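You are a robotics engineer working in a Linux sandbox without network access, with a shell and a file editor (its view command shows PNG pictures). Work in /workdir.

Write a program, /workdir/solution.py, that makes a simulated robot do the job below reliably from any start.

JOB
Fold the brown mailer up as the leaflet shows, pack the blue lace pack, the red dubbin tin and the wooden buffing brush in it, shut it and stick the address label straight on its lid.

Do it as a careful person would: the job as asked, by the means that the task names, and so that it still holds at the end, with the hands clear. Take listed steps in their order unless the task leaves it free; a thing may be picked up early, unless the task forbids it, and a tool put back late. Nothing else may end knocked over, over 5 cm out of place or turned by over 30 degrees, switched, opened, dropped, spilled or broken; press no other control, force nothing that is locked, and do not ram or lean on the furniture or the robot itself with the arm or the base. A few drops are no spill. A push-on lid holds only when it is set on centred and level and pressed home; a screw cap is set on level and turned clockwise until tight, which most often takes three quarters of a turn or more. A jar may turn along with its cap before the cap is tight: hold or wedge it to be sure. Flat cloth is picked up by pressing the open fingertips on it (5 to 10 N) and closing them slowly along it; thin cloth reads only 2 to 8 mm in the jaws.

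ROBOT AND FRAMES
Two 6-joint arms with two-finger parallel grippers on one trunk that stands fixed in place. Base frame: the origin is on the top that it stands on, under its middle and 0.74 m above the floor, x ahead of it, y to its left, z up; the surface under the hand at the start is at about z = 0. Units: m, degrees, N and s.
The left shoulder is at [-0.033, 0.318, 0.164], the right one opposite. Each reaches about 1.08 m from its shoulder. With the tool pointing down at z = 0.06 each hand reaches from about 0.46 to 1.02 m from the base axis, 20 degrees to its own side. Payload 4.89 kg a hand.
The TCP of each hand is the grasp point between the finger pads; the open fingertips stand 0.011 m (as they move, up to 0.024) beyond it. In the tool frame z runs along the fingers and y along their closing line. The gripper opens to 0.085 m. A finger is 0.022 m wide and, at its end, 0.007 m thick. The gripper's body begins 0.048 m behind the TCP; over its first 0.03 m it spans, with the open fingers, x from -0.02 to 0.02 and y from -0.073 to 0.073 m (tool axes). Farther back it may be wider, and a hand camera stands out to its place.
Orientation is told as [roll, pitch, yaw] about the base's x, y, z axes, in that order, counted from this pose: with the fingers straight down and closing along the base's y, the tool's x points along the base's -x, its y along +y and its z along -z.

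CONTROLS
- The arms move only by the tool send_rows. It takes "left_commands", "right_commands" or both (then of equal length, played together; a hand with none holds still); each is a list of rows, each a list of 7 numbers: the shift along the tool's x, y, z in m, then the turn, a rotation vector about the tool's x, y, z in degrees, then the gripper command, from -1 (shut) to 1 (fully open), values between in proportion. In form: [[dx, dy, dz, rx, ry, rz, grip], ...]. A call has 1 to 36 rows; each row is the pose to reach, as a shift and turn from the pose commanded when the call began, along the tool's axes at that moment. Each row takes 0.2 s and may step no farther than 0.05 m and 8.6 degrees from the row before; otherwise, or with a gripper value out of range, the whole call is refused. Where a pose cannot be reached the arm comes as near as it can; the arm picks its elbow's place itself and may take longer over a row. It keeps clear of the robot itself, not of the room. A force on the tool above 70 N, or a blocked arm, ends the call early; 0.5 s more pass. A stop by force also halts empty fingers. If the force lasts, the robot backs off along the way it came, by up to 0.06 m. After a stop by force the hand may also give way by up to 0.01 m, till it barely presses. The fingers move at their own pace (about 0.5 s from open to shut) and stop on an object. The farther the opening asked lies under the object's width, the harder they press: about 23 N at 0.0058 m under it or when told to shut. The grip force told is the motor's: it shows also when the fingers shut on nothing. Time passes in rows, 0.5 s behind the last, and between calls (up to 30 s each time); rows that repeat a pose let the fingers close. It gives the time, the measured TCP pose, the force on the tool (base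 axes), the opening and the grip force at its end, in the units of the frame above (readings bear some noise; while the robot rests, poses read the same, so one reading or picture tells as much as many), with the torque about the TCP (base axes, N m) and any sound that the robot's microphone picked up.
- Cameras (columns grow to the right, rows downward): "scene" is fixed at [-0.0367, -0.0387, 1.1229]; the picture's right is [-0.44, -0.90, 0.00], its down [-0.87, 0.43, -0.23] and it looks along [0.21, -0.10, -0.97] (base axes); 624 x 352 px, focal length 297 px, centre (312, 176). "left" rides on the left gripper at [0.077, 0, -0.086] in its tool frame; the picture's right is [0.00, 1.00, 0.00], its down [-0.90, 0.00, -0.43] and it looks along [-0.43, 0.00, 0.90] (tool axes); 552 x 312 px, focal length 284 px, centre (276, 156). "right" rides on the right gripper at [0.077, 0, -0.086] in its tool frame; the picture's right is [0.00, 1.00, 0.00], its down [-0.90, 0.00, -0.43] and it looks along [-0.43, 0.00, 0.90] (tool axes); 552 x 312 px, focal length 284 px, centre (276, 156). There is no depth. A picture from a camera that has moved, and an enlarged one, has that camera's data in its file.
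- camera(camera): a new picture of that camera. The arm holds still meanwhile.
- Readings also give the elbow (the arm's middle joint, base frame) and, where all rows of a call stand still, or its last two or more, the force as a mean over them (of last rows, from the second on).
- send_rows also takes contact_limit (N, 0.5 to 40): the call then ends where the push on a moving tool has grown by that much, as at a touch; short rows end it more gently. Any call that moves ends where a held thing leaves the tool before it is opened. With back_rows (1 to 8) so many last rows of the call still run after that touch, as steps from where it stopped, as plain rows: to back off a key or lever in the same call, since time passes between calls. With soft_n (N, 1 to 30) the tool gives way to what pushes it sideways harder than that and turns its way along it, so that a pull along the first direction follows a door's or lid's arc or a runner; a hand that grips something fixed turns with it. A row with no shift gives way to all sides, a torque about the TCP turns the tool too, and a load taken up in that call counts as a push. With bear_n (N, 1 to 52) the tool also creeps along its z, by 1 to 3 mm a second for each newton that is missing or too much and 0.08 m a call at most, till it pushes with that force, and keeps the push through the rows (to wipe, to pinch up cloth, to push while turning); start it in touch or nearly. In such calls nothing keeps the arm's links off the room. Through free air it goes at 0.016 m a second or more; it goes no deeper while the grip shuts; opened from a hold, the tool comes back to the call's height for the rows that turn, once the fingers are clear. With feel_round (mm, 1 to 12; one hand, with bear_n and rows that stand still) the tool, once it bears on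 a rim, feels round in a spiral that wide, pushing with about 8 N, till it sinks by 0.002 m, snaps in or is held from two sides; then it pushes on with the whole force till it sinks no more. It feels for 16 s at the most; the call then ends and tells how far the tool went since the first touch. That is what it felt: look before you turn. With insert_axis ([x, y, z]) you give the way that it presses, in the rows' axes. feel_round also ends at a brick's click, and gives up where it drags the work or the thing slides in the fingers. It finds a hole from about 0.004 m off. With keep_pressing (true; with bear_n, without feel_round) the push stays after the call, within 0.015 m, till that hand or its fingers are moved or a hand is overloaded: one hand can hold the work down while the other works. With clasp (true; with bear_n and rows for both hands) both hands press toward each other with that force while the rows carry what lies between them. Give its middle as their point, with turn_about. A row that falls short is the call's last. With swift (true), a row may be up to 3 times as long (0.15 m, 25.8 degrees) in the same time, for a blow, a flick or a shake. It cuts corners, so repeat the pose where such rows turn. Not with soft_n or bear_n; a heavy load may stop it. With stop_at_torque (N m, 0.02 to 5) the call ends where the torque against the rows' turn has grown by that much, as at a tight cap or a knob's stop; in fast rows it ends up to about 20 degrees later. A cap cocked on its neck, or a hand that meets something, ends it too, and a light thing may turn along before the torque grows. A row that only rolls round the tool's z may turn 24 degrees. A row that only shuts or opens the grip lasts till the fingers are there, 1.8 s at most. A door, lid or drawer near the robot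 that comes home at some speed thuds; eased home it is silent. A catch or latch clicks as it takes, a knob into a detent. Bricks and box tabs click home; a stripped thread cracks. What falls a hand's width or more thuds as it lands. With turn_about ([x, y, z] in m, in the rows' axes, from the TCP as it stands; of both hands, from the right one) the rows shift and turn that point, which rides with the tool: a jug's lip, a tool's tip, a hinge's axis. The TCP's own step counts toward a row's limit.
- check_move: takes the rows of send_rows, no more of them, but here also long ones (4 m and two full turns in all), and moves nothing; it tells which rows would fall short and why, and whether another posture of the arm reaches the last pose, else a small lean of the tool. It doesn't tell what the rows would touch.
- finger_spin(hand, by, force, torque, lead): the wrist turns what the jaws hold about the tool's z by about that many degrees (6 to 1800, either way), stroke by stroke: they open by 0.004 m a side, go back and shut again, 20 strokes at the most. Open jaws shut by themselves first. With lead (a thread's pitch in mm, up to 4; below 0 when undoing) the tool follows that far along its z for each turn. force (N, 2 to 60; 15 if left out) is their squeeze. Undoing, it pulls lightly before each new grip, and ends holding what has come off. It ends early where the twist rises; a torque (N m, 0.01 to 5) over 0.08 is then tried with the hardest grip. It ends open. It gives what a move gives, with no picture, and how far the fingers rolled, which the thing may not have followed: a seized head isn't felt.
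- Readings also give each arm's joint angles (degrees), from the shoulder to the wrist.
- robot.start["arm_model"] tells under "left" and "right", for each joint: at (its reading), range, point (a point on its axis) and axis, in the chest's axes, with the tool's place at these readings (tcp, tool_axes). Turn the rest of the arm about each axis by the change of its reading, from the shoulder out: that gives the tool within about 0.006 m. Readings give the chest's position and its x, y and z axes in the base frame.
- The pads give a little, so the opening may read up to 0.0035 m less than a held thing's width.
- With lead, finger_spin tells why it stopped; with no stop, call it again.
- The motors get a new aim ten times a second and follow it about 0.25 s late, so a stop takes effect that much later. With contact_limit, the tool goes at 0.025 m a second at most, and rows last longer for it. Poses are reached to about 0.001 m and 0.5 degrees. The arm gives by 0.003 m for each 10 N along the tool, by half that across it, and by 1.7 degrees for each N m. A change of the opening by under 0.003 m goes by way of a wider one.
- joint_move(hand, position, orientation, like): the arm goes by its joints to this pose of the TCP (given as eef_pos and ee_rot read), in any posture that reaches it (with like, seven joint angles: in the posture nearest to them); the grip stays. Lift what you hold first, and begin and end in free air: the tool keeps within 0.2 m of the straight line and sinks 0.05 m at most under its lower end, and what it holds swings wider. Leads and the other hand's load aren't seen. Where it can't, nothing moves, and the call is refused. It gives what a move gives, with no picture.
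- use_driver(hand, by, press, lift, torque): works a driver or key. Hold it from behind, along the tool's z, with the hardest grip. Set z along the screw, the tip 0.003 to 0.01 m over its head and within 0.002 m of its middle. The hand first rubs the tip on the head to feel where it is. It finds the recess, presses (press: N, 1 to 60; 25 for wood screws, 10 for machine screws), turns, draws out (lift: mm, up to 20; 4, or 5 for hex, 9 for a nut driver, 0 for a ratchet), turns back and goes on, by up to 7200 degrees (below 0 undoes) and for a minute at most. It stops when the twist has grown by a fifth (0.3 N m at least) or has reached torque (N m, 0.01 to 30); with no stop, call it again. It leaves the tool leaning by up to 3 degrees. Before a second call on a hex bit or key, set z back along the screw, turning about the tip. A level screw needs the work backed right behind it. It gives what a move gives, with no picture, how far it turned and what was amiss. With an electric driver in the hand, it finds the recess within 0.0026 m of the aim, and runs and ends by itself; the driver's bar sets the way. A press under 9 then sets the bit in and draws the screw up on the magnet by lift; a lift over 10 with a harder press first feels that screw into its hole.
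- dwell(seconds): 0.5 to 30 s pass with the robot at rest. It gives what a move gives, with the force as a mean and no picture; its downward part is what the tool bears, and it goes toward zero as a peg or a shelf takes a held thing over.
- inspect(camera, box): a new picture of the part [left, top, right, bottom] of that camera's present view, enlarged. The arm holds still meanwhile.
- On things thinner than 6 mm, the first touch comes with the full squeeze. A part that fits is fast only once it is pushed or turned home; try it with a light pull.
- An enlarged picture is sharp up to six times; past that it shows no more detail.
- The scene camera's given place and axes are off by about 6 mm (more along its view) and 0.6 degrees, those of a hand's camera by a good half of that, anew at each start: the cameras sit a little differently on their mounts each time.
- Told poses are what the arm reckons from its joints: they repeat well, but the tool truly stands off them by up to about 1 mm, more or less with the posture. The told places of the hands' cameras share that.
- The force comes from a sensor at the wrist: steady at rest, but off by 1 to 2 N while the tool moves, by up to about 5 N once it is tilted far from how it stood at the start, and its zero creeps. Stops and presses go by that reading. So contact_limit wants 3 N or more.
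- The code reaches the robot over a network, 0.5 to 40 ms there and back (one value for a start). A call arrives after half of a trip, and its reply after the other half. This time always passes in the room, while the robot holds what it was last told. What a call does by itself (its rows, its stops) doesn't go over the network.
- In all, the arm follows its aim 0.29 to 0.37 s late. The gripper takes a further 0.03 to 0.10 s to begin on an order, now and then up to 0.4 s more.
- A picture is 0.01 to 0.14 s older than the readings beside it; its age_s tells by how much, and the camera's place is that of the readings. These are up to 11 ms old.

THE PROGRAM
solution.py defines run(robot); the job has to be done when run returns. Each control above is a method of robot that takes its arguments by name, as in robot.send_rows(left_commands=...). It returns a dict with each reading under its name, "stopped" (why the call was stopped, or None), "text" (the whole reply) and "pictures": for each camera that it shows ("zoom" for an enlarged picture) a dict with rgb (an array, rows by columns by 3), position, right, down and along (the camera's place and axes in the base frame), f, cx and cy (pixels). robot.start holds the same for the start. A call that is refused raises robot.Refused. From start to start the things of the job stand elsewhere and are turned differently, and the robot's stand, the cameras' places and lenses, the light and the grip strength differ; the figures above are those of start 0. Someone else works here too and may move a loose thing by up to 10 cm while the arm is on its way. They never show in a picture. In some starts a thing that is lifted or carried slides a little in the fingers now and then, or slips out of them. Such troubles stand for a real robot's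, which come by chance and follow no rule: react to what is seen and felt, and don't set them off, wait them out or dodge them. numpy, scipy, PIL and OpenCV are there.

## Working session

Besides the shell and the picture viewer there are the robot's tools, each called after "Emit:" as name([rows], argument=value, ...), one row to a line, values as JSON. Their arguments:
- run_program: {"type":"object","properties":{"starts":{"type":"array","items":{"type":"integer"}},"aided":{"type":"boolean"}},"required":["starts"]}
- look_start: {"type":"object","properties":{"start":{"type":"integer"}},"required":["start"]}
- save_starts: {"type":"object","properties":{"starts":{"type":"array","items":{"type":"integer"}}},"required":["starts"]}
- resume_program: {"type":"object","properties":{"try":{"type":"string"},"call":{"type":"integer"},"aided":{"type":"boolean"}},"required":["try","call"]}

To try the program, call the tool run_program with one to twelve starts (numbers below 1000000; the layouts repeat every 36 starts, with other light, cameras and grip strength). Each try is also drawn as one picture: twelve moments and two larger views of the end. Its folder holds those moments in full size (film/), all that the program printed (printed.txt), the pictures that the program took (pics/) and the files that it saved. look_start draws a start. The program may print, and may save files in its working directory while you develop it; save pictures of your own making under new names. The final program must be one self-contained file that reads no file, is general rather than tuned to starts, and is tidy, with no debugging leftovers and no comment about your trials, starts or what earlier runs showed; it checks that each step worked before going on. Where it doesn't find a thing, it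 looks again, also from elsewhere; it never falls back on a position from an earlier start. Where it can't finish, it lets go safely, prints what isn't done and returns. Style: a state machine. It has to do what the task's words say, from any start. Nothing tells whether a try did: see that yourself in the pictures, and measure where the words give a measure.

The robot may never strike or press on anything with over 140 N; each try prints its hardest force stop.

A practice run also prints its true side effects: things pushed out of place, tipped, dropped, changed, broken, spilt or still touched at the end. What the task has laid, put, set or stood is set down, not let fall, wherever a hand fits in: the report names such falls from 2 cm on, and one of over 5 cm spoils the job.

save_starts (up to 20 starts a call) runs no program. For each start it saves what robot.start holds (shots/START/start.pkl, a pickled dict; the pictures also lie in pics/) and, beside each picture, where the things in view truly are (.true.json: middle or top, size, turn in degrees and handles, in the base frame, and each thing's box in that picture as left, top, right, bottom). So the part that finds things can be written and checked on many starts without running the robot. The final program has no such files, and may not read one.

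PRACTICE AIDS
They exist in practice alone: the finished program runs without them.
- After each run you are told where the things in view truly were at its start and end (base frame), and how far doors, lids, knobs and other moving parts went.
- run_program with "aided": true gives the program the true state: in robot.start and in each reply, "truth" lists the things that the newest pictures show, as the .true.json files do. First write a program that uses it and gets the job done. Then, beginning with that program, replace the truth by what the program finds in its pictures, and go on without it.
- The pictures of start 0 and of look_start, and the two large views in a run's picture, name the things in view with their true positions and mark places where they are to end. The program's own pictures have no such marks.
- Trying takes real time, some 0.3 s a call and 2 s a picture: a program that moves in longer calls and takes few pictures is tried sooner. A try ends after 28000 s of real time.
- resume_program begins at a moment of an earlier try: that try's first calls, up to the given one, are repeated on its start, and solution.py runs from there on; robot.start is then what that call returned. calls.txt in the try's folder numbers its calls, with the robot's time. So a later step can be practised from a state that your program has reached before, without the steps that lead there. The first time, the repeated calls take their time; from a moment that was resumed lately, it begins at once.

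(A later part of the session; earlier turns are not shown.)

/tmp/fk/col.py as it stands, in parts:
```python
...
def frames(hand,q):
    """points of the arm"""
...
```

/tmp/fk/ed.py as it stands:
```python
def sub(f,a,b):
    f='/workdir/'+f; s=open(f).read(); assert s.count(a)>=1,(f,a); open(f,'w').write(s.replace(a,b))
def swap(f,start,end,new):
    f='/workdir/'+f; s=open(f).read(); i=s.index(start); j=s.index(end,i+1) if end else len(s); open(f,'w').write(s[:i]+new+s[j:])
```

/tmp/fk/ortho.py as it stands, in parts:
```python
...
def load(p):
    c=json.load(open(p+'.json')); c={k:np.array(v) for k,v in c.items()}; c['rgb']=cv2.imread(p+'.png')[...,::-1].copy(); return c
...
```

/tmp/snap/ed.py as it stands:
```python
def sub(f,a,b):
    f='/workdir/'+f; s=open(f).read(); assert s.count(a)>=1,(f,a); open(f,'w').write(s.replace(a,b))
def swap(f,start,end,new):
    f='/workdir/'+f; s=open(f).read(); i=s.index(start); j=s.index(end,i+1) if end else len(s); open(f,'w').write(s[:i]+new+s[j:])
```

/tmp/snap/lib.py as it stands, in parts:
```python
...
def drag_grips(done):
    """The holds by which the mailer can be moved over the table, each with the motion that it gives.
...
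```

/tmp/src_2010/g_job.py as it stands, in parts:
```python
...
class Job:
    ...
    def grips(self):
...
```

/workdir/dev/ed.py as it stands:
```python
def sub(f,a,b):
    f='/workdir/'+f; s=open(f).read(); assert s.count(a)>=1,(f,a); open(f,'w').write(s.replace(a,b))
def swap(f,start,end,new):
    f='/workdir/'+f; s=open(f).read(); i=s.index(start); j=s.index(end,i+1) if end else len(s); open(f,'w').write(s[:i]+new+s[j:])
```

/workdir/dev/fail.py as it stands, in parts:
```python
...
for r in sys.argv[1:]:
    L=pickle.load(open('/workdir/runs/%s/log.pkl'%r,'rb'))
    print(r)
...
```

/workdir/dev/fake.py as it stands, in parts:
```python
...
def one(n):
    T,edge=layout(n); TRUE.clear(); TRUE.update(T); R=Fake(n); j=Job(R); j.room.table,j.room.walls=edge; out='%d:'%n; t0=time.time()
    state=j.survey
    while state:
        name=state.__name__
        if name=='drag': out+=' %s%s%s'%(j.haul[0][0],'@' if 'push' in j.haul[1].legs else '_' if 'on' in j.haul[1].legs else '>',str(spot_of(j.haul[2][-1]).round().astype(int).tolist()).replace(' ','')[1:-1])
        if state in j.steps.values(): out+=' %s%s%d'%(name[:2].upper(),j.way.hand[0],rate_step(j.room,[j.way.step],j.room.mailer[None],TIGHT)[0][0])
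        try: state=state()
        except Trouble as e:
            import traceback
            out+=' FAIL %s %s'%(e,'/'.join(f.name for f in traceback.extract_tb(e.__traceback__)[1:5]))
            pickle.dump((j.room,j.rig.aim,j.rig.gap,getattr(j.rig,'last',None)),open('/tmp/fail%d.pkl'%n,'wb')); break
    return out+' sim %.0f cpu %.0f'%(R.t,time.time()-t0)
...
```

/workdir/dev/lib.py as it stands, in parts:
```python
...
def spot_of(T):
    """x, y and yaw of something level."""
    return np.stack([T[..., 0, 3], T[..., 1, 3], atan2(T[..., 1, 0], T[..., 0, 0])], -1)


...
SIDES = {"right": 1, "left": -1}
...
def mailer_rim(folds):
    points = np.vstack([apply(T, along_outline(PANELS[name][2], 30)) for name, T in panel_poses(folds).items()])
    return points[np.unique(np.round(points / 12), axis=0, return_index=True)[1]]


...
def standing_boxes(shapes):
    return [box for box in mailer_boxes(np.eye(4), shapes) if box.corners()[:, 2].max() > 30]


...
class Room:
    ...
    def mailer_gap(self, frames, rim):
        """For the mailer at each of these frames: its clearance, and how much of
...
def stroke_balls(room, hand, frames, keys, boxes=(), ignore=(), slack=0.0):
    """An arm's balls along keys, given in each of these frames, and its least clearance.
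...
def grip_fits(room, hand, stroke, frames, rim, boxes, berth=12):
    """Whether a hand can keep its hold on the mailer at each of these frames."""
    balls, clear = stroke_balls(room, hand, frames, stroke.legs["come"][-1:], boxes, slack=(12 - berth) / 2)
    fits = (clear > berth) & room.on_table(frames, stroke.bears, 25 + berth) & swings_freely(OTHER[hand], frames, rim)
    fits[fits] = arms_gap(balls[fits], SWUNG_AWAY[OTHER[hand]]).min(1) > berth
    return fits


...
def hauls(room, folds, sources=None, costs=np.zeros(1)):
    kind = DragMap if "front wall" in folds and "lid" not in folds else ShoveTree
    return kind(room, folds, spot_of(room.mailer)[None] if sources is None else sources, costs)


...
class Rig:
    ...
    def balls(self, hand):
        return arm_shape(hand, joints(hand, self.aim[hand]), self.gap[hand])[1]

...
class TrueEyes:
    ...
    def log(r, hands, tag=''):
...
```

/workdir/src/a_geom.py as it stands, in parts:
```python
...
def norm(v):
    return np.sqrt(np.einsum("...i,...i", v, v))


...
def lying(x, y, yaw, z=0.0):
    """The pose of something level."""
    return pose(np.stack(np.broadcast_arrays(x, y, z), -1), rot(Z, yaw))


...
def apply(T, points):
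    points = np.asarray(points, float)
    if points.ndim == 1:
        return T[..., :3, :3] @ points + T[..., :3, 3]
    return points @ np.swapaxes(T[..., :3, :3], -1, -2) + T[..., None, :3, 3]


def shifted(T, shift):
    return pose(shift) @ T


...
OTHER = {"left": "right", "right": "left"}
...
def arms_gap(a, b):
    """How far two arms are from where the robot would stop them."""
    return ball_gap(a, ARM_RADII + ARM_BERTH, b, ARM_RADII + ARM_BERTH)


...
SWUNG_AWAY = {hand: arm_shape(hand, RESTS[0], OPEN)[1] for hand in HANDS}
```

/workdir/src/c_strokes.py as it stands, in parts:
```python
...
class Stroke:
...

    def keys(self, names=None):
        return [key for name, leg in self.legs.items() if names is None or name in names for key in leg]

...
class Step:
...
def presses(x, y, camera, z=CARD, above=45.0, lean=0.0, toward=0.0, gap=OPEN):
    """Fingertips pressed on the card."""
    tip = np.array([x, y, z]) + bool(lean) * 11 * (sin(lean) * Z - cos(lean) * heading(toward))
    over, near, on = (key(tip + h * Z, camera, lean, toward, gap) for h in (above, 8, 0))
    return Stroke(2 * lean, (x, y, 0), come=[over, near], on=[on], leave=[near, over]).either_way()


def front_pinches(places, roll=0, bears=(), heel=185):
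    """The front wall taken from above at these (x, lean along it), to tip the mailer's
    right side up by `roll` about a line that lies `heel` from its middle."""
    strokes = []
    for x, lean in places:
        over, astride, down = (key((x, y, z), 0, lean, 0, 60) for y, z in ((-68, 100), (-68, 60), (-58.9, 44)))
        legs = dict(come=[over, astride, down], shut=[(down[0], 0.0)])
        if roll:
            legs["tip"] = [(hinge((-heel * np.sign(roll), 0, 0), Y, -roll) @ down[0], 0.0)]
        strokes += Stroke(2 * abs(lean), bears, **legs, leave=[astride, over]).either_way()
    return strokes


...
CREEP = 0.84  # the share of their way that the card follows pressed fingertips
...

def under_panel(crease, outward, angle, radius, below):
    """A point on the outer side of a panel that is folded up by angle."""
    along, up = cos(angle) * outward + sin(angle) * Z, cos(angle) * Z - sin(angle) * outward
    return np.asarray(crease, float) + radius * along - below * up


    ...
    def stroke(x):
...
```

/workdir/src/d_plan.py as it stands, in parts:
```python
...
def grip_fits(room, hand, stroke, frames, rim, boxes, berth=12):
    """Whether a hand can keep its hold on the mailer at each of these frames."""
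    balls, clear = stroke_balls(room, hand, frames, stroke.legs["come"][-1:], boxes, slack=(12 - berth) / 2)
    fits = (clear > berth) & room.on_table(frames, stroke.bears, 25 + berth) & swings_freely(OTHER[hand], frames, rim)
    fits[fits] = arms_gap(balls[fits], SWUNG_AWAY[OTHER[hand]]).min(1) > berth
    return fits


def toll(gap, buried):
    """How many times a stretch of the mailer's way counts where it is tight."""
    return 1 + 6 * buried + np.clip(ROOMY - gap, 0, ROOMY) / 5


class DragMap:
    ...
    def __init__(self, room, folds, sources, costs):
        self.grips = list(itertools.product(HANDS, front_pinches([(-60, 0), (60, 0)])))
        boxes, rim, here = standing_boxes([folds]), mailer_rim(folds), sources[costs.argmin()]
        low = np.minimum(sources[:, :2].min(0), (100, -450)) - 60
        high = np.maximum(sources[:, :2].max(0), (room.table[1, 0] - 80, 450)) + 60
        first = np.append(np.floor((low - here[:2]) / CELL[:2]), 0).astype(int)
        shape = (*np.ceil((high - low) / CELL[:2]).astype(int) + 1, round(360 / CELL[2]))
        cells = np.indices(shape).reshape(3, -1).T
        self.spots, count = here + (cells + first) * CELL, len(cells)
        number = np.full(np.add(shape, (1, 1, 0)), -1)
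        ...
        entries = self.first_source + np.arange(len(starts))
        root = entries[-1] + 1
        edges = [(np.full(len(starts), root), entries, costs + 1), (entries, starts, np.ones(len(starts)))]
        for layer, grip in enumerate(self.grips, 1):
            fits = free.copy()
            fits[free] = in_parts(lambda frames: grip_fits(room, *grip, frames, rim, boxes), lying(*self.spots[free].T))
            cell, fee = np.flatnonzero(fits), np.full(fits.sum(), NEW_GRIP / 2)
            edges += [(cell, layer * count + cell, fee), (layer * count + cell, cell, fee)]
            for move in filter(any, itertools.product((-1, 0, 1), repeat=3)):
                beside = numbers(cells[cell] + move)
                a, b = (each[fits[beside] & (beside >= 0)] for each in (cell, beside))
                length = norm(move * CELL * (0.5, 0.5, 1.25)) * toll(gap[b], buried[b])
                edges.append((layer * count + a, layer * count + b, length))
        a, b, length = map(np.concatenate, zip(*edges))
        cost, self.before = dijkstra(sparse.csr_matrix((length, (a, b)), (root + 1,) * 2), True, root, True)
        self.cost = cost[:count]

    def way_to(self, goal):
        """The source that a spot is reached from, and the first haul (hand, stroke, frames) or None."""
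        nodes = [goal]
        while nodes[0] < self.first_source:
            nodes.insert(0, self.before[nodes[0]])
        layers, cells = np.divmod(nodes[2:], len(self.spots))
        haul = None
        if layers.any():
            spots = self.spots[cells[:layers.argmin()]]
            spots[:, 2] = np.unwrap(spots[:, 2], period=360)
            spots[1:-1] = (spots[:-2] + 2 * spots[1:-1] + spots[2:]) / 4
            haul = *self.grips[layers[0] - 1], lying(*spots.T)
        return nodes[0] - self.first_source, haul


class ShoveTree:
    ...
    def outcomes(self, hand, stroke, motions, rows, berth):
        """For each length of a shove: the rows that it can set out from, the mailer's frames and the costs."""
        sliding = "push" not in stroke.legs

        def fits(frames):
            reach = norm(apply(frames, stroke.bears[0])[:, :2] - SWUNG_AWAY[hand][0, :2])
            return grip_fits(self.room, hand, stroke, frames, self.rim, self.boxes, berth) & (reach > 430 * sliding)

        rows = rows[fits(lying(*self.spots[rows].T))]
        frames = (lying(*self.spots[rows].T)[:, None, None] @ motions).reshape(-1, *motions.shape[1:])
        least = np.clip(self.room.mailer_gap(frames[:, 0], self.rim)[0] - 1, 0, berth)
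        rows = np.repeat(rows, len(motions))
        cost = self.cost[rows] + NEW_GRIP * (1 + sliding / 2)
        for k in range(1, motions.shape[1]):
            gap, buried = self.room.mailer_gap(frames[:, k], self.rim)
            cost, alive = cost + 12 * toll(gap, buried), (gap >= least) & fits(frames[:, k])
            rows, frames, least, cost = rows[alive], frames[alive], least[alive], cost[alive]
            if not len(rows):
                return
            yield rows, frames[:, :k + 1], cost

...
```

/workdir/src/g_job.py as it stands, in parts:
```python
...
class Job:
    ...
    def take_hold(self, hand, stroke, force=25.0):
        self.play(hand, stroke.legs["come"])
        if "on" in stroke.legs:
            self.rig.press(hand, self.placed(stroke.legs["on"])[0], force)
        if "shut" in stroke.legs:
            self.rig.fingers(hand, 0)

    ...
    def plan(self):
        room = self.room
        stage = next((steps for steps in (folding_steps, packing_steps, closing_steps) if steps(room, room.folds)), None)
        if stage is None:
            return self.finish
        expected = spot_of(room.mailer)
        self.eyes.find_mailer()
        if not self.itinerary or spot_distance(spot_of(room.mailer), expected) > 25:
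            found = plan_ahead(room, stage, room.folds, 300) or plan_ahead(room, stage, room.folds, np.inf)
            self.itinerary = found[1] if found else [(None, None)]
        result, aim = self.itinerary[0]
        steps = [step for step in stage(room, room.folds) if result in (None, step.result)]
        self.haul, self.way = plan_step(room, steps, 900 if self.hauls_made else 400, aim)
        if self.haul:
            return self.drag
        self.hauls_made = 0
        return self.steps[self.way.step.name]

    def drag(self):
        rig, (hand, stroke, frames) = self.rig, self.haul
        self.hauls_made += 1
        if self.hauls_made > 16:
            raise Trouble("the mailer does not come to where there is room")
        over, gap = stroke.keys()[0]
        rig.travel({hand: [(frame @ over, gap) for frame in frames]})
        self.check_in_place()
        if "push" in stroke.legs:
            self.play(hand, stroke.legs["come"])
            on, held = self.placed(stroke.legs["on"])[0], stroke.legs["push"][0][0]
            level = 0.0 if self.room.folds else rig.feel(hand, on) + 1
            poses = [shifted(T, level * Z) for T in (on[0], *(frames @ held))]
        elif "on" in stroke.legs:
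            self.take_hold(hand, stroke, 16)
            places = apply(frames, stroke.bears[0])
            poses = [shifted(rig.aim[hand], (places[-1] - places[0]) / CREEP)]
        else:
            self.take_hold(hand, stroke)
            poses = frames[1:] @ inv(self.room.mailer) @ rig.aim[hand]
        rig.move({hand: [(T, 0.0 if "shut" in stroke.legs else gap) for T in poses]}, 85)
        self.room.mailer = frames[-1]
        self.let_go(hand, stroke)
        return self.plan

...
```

View /workdir/pics/m.png

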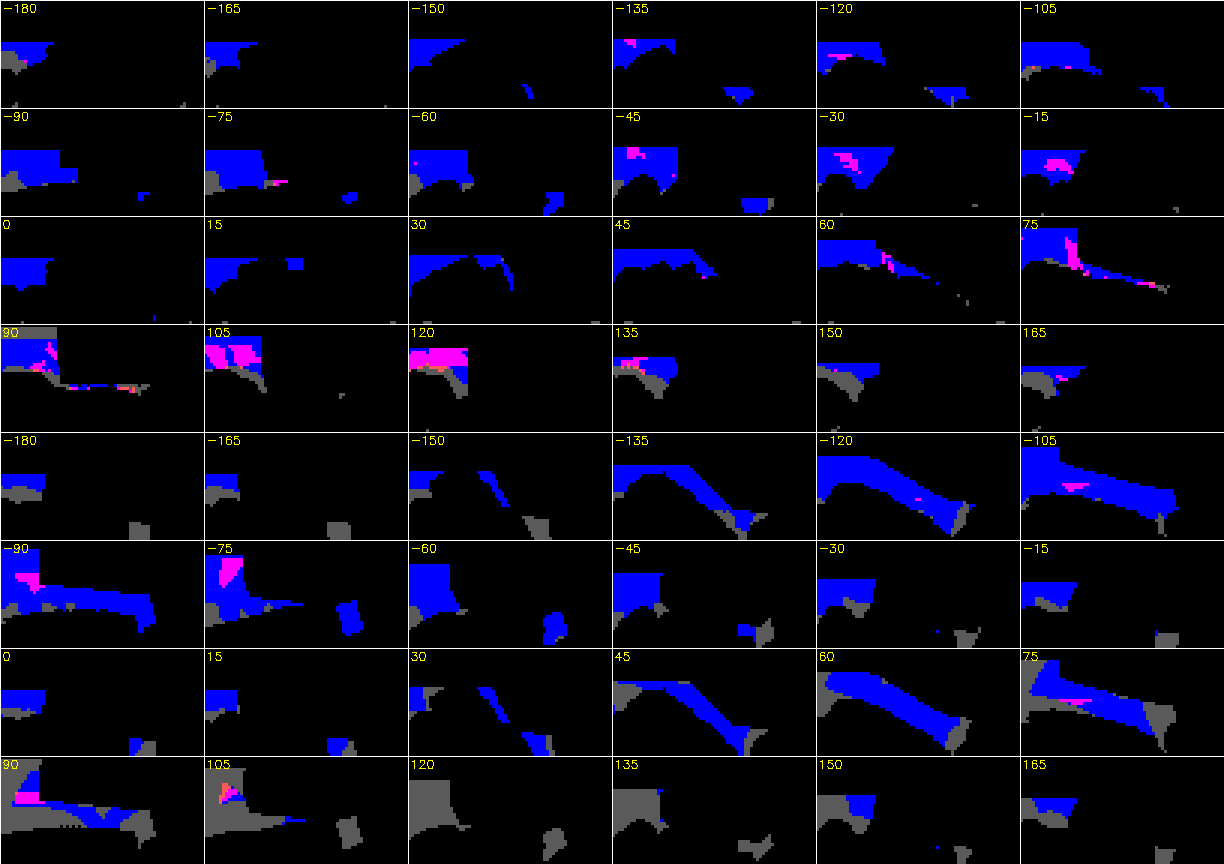

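```bash
cd /workdir/dev; cat > /tmp/t.py <<'E'
import sys,pickle
sys.path.insert(0,'/workdir/dev')
from lib import *
for n in (10,19,23,4,6):
    room=pickle.load(open('/tmp/fail%s.pkl'%n,'rb'))[0]; r=hauls(room,room.folds); folds=room.folds
    boxes, rim = standing_boxes([folds]), mailer_rim(folds)
    print(n,spot_of(room.mailer),np.isfinite(r.cost).sum(),room.mailer_gap(room.mailer[None],rim),[stroke_balls(room,h,room.mailer[None],s.legs['come'][-1:],boxes)[1][0].round() for h,s in r.grips],[int(grip_fits(room,*g,room.mailer[None],rim,boxes)[0]) for g in r.grips])
    ok=r.spots[np.isfinite(r.cost)]; print(ok.min(0),ok.max(0))
E
python /tmp/t.py
```

```text
10 [ 322.3 -139.2   71.1] 1 (array([29.6]), array([0.])) [np.float64(3.0), np.float64(3.0), np.float64(4.0), np.float64(4.0), np.float64(11.0), np.float64(11.0), np.float64(10.0), np.float64(10.0)] [0, 0, 0, 0, 0, 0, 0, 0]
[ 322.3 -139.2   71.1] [ 322.3 -139.2   71.1]
19 [ 262.4 -208.2   77.8] 1 (array([19.7]), array([0.])) [np.float64(72.0), np.float64(72.0), np.float64(41.0), np.float64(41.0), np.float64(-49.0), np.float64(-49.0), np.float64(-26.0), np.float64(-26.0)] [0, 0, 0, 0, 0, 0, 0, 0]
[ 262.4 -208.2   77.8] [ 262.4 -208.2   77.8]
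23 [ 279.4 -190.    81.8] 1 (array([24.9]), array([0.])) [np.float64(95.0), np.float64(95.0), np.float64(70.0), np.float64(70.0), np.float64(-38.0), np.float64(-38.0), np.float64(-17.0), np.float64(-17.0)] [0, 0, 0, 0, 0, 0, 0, 0]
[ 279.4 -190.    81.8] [ 279.4 -190.    81.8]
4 [ 281.8 -187.7   87.7] 1 (array([15.8]), array([0.])) [np.float64(53.0), np.float64(53.0), np.float64(36.0), np.float64(36.0), np.float64(-58.0), np.float64(-58.0), np.float64(-36.0), np.float64(-36.0)] [0, 0, 0, 0, 0, 0, 0, 0]
[ 281.8 -187.7   87.7] [ 281.8 -187.7   87.7]
6 [ 344.  -205.7   86.1] 1 (array([76.8]), array([0.])) [np.float64(14.0), np.float64(14.0), np.float64(26.0), np.float64(26.0), np.float64(-1.0), np.float64(-1.0), np.float64(0.0), np.float64(0.0)] [0, 0, 0, 0, 0, 0, 0, 0]
[ 344.  -205.7   86.1] [ 344.  -205.7   86.1]
```

```bash
cd /workdir/dev; cat > /tmp/e.py <<'E'
import sys; sys.path.insert(0,'/workdir/dev')
from ed import *
sub('src/c_strokes.py','def front_pinches(places, roll=0, bears=(), heel=185):','def front_pinches(places, roll=0, bears=(), heel=185, height=44):')
sub('src/c_strokes.py','((-68, 100), (-68, 60), (-58.9, 44)))','((-68, 100), (-68, 60), (-58.9, height)))')
sub('src/c_strokes.py','def under_panel','''def drag_grips(folds):
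    """The holds for the half-made box: a pinch on its front wall, and a press on a flat side flap."""
    flaps = [220 * s for side, s in SIDES.items() if f"{side} outer wall" not in folds]
    return front_pinches([(-65, 0), (65, 0)], height=54) + [grip for x in flaps for grip in presses(x, 0, 0, gap=0.0)]


def under_panel''')
sub('src/d_plan.py','front_pinches([(-60, 0), (60, 0)])','drag_grips(folds)')
sub('src/d_plan.py','''    """Whether a hand can keep its hold on the mailer at each of these frames."""
''','''    """Whether a hand can keep its hold on the mailer at each of these frames.
    Close to the arm's own foot, fingertips that press while they move would jam."""
''')
sub('src/d_plan.py','''    fits[fits] = arms_gap(balls[fits], SWUNG_AWAY[OTHER[hand]]).min(1) > berth
''','''    if stroke.only_presses():
        fits &= norm(apply(frames, stroke.bears[0])[:, :2] - SWUNG_AWAY[hand][0, :2]) > 430
    fits[fits] = arms_gap(balls[fits], SWUNG_AWAY[OTHER[hand]]).min(1) > berth
''')
swap('src/d_plan.py','''        sliding = "push" not in''','''        rows = rows[fits(''','''        def fits(frames):
            return grip_fits(self.room, hand, stroke, frames, self.rim, self.boxes, berth)

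''')
sub('src/d_plan.py','(1 + sliding / 2)','(1 + stroke.only_presses() / 2)')
sub('src/d_plan.py','''            for move in filter(any, itertools.product((-1, 0, 1), repeat=3)):
''','''            sliding = grip[1].only_presses()
            for move in filter(any, itertools.product((-1, 0, 1), (-1, 0, 1), (0,) if sliding else (-1, 0, 1))):
''')
sub('src/d_plan.py','* toll(gap[b], buried[b])','* toll(gap[b], buried[b]) * (1 + sliding)')
sub('src/d_plan.py','''            haul = *self.grips[layers[0] - 1], lying(*spots.T)
''','''            hand, stroke = self.grips[layers[0] - 1]
            haul = hand, stroke, lying(*spots[:9 if stroke.only_presses() else None].T)
''')
sub('src/c_strokes.py','''    def keys(self, names=None):''','''    def only_presses(self):
        return list(self.legs) == ["come", "on", "leave"]

    def keys(self, names=None):''')
sub('src/g_job.py','''        elif "on" in stroke.legs:
            self.take_hold(hand, stroke, 16)''','''        elif stroke.only_presses():
            self.take_hold(hand, stroke, 16)''')
sub('src/g_job.py','[shifted(rig.aim[hand], (places[-1] - places[0]) / CREEP)]','shifted(rig.aim[hand], (places[1:] - places[0]) / CREEP)')
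sub('src/g_job.py','        self.itinerary = found[1] if found','        self.itinerary = found[1] if found')
sub('dev/fake.py',"        try: state=state()","        if j.itinerary and j.itinerary[0][0] is None: out+='?'\n        try: state=state()")
E
python /tmp/e.py; ./build.sh; cp *.py /tmp/snap/; cd /tmp/snap; (OMP_NUM_THREADS=1 nohup python fake.py 19 23 10 6 4 0 5 11 13 18 21 22 24 25 26 27 28 30 34 2 3 7 8 12 14 15 16 17 20 29 31 32 33 35 1 9 > /tmp/survey.txt 2>&1 &) ; cd /workdir; python - <<'E'
import pickle,glob
L=pickle.load(open('runs/071_start10/log.pkl','rb')); P=sorted(glob.glob('runs/071_start10/pics/*.png'))
print(len(L),len(P),P[:6])
print(' | '.join('%d %s %s'%(i,e['cam'][0],'/'.join(x[:5] for x in e['tag'].split('/')[-3:-1]) or e['tag']) for i,e in enumerate(L)))
print(L[0]['pic'])
E
```

```text
183 183 ['runs/071_start10/pics/000_left.png', 'runs/071_start10/pics/000_right.png', 'runs/071_start10/pics/000_scene.png', 'runs/071_start10/pics/003_left.png', 'runs/071_start10/pics/006_left.png', 'runs/071_start10/pics/008_left.png']
0 s start | 1 r start | 2 l start | 3 l survey | 4 l survey | 5 l survey | 6 l survey | 7 l survey | 8 r survey | 9 r survey | 10 r survey | 11 r survey | 12 r survey | 13 s survey | 14 l calib | 15 l calib | 16 l calib | 17 r calib | 18 r calib | 19 r calib | 20 r run/plan | 21 s run/plan | 22 r drag/check | 23 r run/plan | 24 s run/plan | 25 r drag/check | 26 r run/plan | 27 s run/plan | 28 r drag/check | 29 r run/plan | 30 s run/plan | 31 r drag/check | 32 r run/plan | 33 s run/plan | 34 r drag/check | 35 r run/plan | 36 s run/plan | 37 r drag/check | 38 r run/plan | 39 s run/plan | 40 r drag/check | 41 r run/plan | 42 s run/plan | 43 l begin/check | 44 r begin/check | 45 l begin/check | 46 r begin/check | 47 l verif/verif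 | 48 r verif/verif | 49 s verif/verif | 50 r drag/check | 51 r run/plan | 52 s run/plan | 53 l begin/check | 54 r begin/check | 55 l begin/check | 56 r begin/check | 57 l verif/verif | 58 r verif/verif | 59 s verif/verif | 60 l begin/check | 61 r begin/check | 62 l begin/check | 63 r begin/check | 64 l verif/verif | 65 r verif/verif | 66 s verif/verif | 67 r drag/check | 68 r run/plan | 69 s run/plan | 70 l drag/check | 71 r drag/check | 72 l run/plan | 73 s run/plan | 74 r drag/check | 75 r run/plan | 76 s run/plan | 77 l begin/check | 78 r begin/check | 79 l begin/check | 80 r begin/check | 81 l verif/verif | 82 r verif/verif | 83 s verif/verif | 84 l drag/check | 85 l run/plan | 86 s run/plan | 87 l drag/check | 88 l run/plan | 89 s run/plan | 90 l drag/check | 91 l run/plan | 92 s run/plan | 93 l drag/check | 94 l run/plan | 95 s run/plan | 96 l drag/check | 97 l run/plan | 98 s run/plan | 99 l drag/check | 100 l run/plan | 101 s run/plan | 102 l drag/check | 103 l run/plan | 104 s run/plan | 105 l begin/check | 106 r begin/check | 107 l begin/check | 108 r begin/check | 109 l verif/verif | 110 r verif/verif | 111 s verif/verif | 112 l drag/check | 113 r drag/check | 114 l run/plan | 115 r run/plan | 116 s run/plan | 117 l begin/check | 118 r begin/check | 119 l begin/check | 120 r begin/check | 121 l verif/verif | 122 r verif/verif | 123 s verif/verif | 124 l drag/check | 125 r drag/check | 126 l run/plan | 127 r run/plan | 128 s run/plan | 129 r run/pack | 130 l run/pack | 131 r run/pack | 132 s run/pack | 133 l verif/verif | 134 r verif/verif | 135 s verif/verif | 136 r run/pack | 137 r run/pack | 138 s run/pack | 139 r verif/verif | 140 s verif/verif | 141 r run/pack | 142 r run/pack | 143 s run/pack | 144 r verif/verif | 145 s verif/verif | 146 r drag/check | 147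 r run/plan | 148 s run/plan | 149 l begin/check | 150 r begin/check | 151 l begin/check | 152 r begin/check | 153 l verif/verif | 154 r verif/verif | 155 s verif/verif | 156 l begin/check | 157 r begin/check | 158 l begin/check | 159 r begin/check | 160 l verif/verif | 161 r verif/verif | 162 s verif/verif | 163 l begin/check | 164 r begin/check | 165 l begin/check | 166 r begin/check | 167 l verif/verif | 168 r verif/verif | 169 s verif/verif | 170 l label | 171 l run/label | 172 l run/label | 173 s run/label | 174 l verif/verif | 175 r verif/verif | 176 s verif/verif | 177 l smoot/check | 178 l over | 179 l verif/verif | 180 s verif/verif | 181 l over | 182 l end
{'position': array([-0.0595,  0.0663,  1.0775]), 'right': array([-0.4996, -0.8662,  0.    ]), 'down': array([-0.8287,  0.478 , -0.2912]), 'along': array([ 0.2523, -0.1455, -0.9567]), 'f': 281.7, 'cx': 312.0, 'cy': 176.0, 'age_s': 0.017}
```

```bash
cd /workdir/dev; cat > data.py <<'E'
import pickle,glob,numpy as np,cv2
from PIL import Image
def load(run):
    d='/workdir/runs/%s/'%run; L=pickle.load(open(d+'log.pkl','rb'))
    for i,e in enumerate(L):
        e['i']=i; e['pic']['rgb']=np.array(Image.open(d+'pics/%03d_%s.png'%(e['call'],e['cam'])).convert('RGB'))
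    return L
def sheet(ims,cols,w,labels=None,name='m'):
    T=[]
    for k,im in enumerate(ims):
        t=cv2.resize(np.ascontiguousarray(im),(w,int(w*ims[0].shape[0]/ims[0].shape[1])),interpolation=cv2.INTER_AREA)
        if labels: cv2.putText(t,str(labels[k]),(2,12),0,0.45,(255,255,0),1)
        T.append(t)
    while len(T)%cols: T.append(T[0]*0)
    Image.fromarray(np.vstack([np.hstack(T[k:k+cols]) for k in range(0,len(T),cols)])).save('/workdir/pics/%s.png'%name)
RUNS=['071_start%d'%n for n in (1,2,5,9,20,29,4,10,19,23,27,28)]
E
python -c "
from data import *
L=load('071_start10'); I=list(range(0,20))+[22,43,44,45,46,47,48,55,56,62]
sheet([L[i]['pic']['rgb'] for i in I],5,380,I)"
```

```text
Traceback (most recent call last):
  File "<string>", line 3, in <module>
    L=load('071_start10'); I=list(range(0,20))+[22,43,44,45,46,47,48,55,56,62]
  File "/workdir/dev/data.py", line 6, in load
    e['i']=i; e['pic']['rgb']=np.array(Image.open(d+'pics/%03d_%s.png'%(e['call'],e['cam'])).convert('RGB'))
                                       ~~~~~~~~~~^^^^^^^^^^^^^^^^^^^^^^^^^^^^^^^^^^^^^^^^^^^
FileNotFoundError: [Errno 2] No such file or directory: '/workdir/runs/071_start10/pics/005_left.png'
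```

View /workdir/pics/m.png

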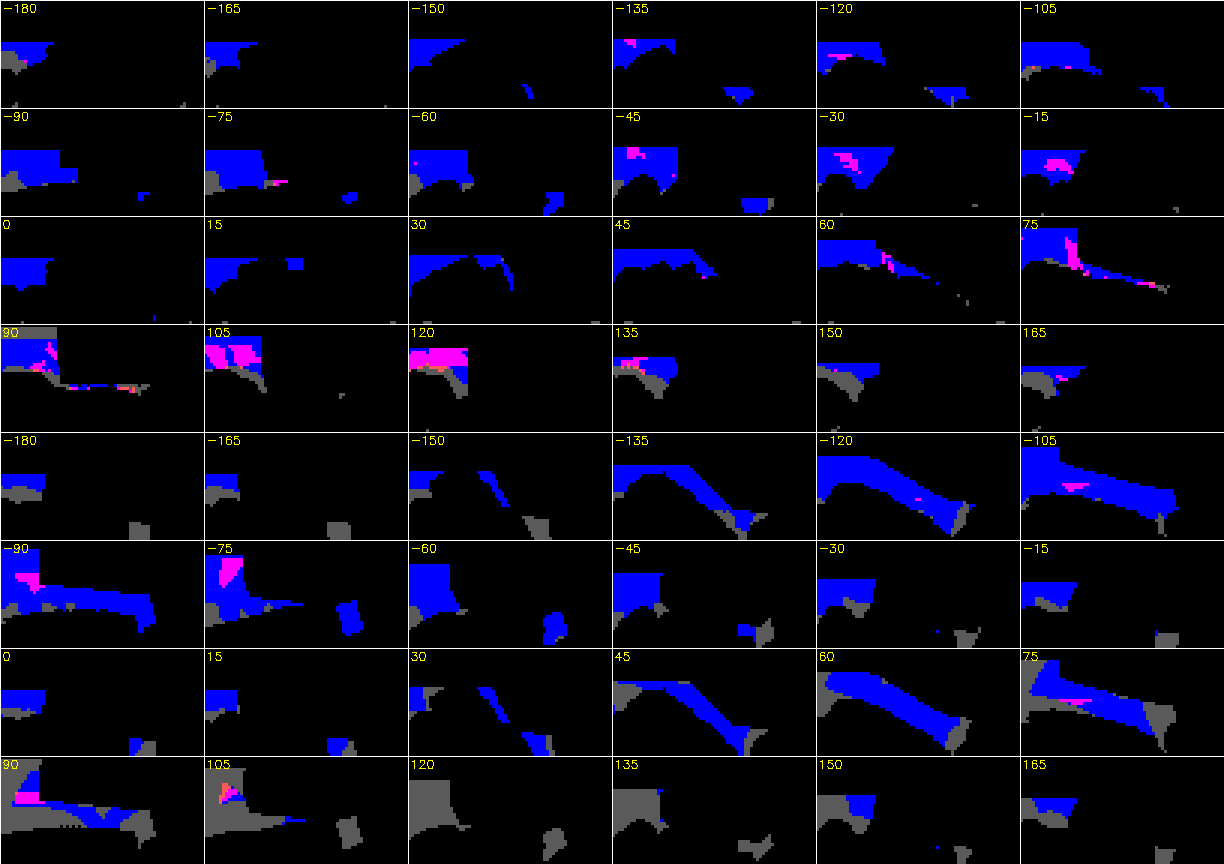

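```bash
cd /workdir/dev; python - <<'E'
from ed import *
sub('dev/data.py',"Image.open(d+'pics/%03d_%s.png'%(e['call'],e['cam']))","Image.open(d+'pics/000_%s.png'%e['cam'] if i<3 else P[i])")
sub('dev/data.py',"    for i,e in enumerate(L):","    P=sorted(glob.glob(d+'pics/*.png'))\n    for i,e in enumerate(L):")
E
python -c "
from data import *
L=load('071_start10'); I=list(range(0,20))+[22,43,44,45,46,47,48,55,56,62]
sheet([L[i]['pic']['rgb'] for i in I],5,380,I)"
```

```text
(no output)
```

View /workdir/pics/m.png

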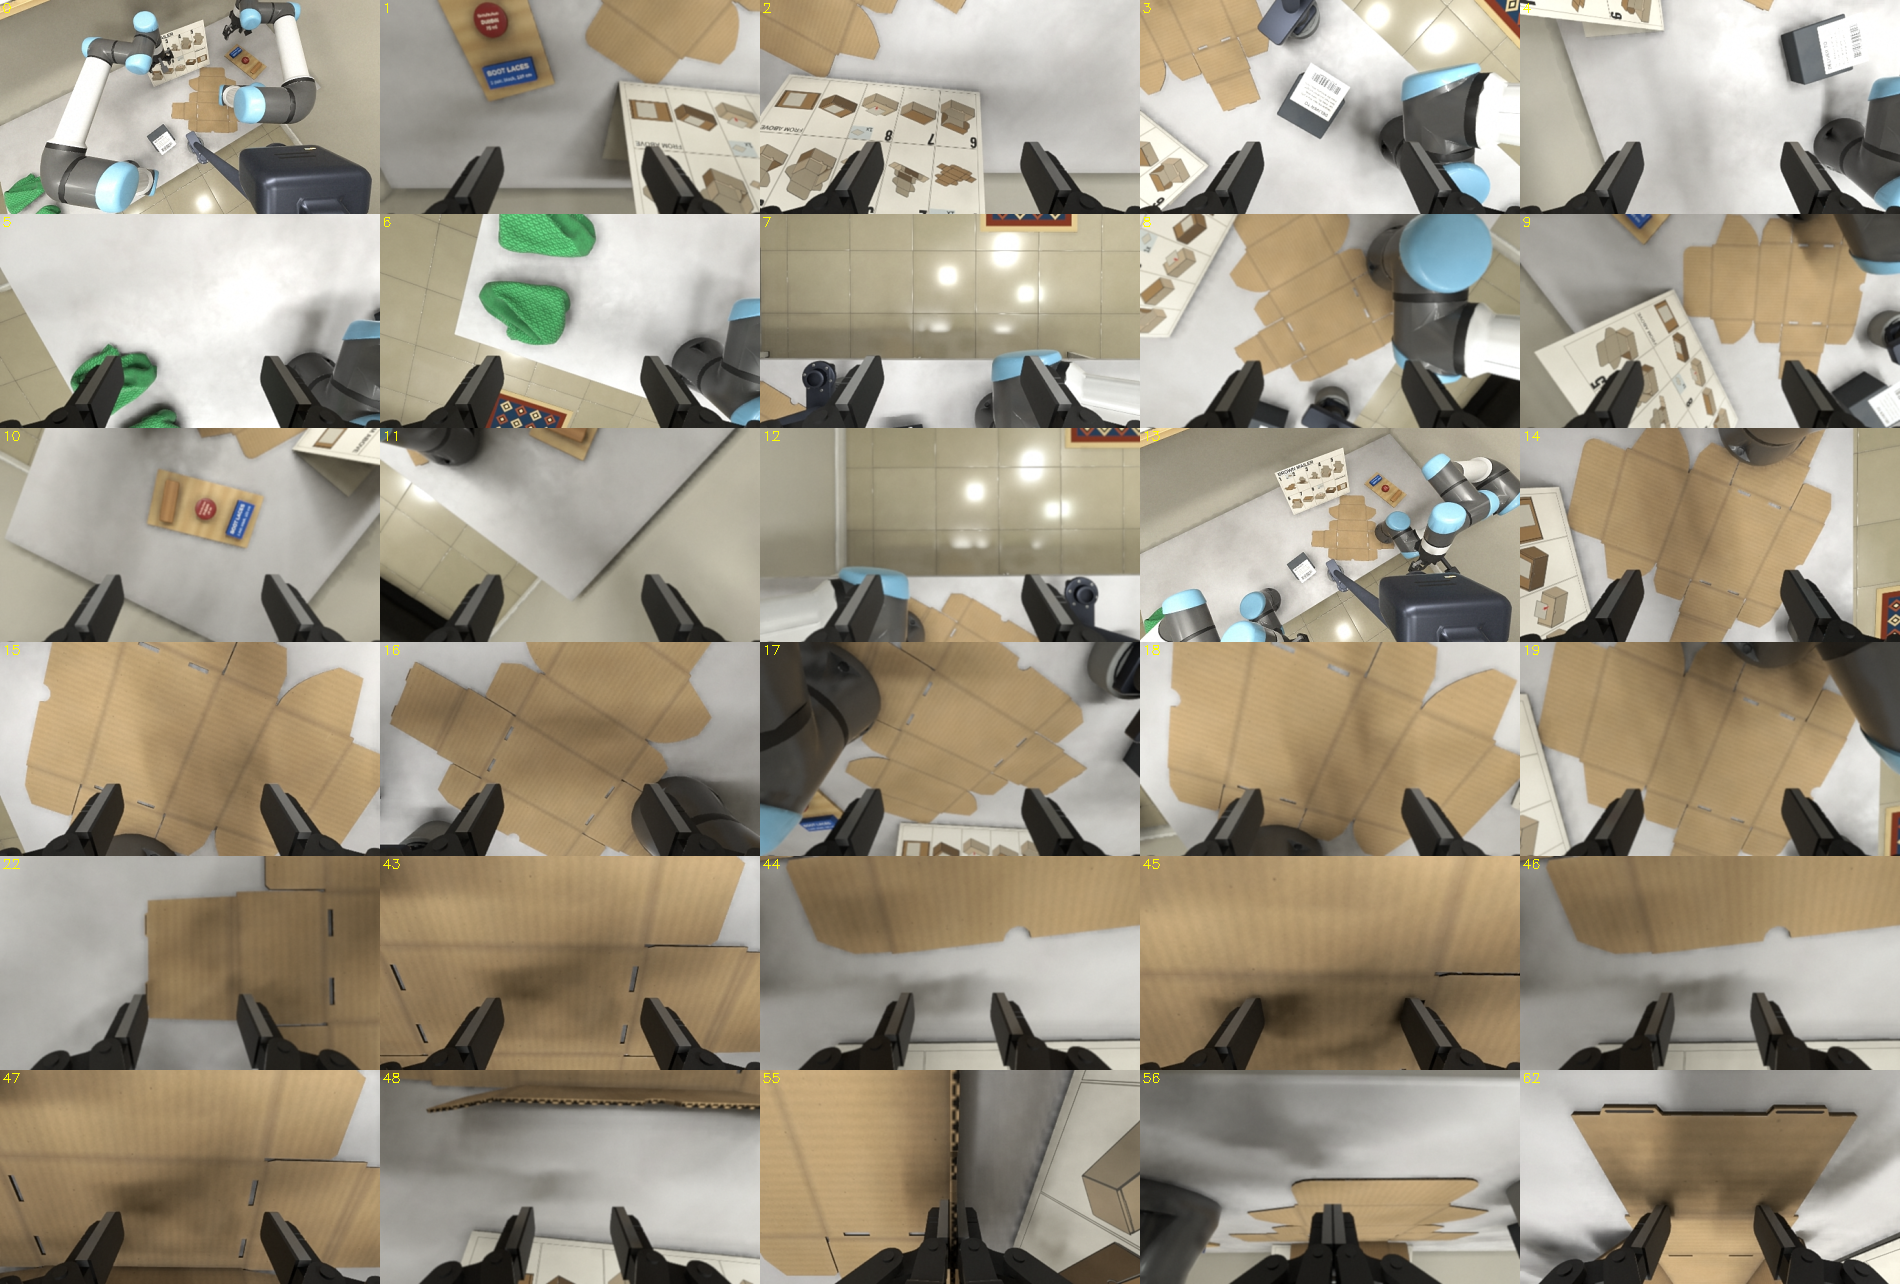

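```bash
cd /workdir/dev; python -c "
from data import *
L=load('071_start10'); I=[49,59,66,67,77,78,81,82,83,109,110,111,117,118,121,122,123,129,130,133,136,141,144,149,150,163,164,167,168,169,170,171,172,174,182]
sheet([L[i]['pic']['rgb'] for i in I],5,380,I)"; cat /tmp/survey.txt
```

```text
(no output)
```

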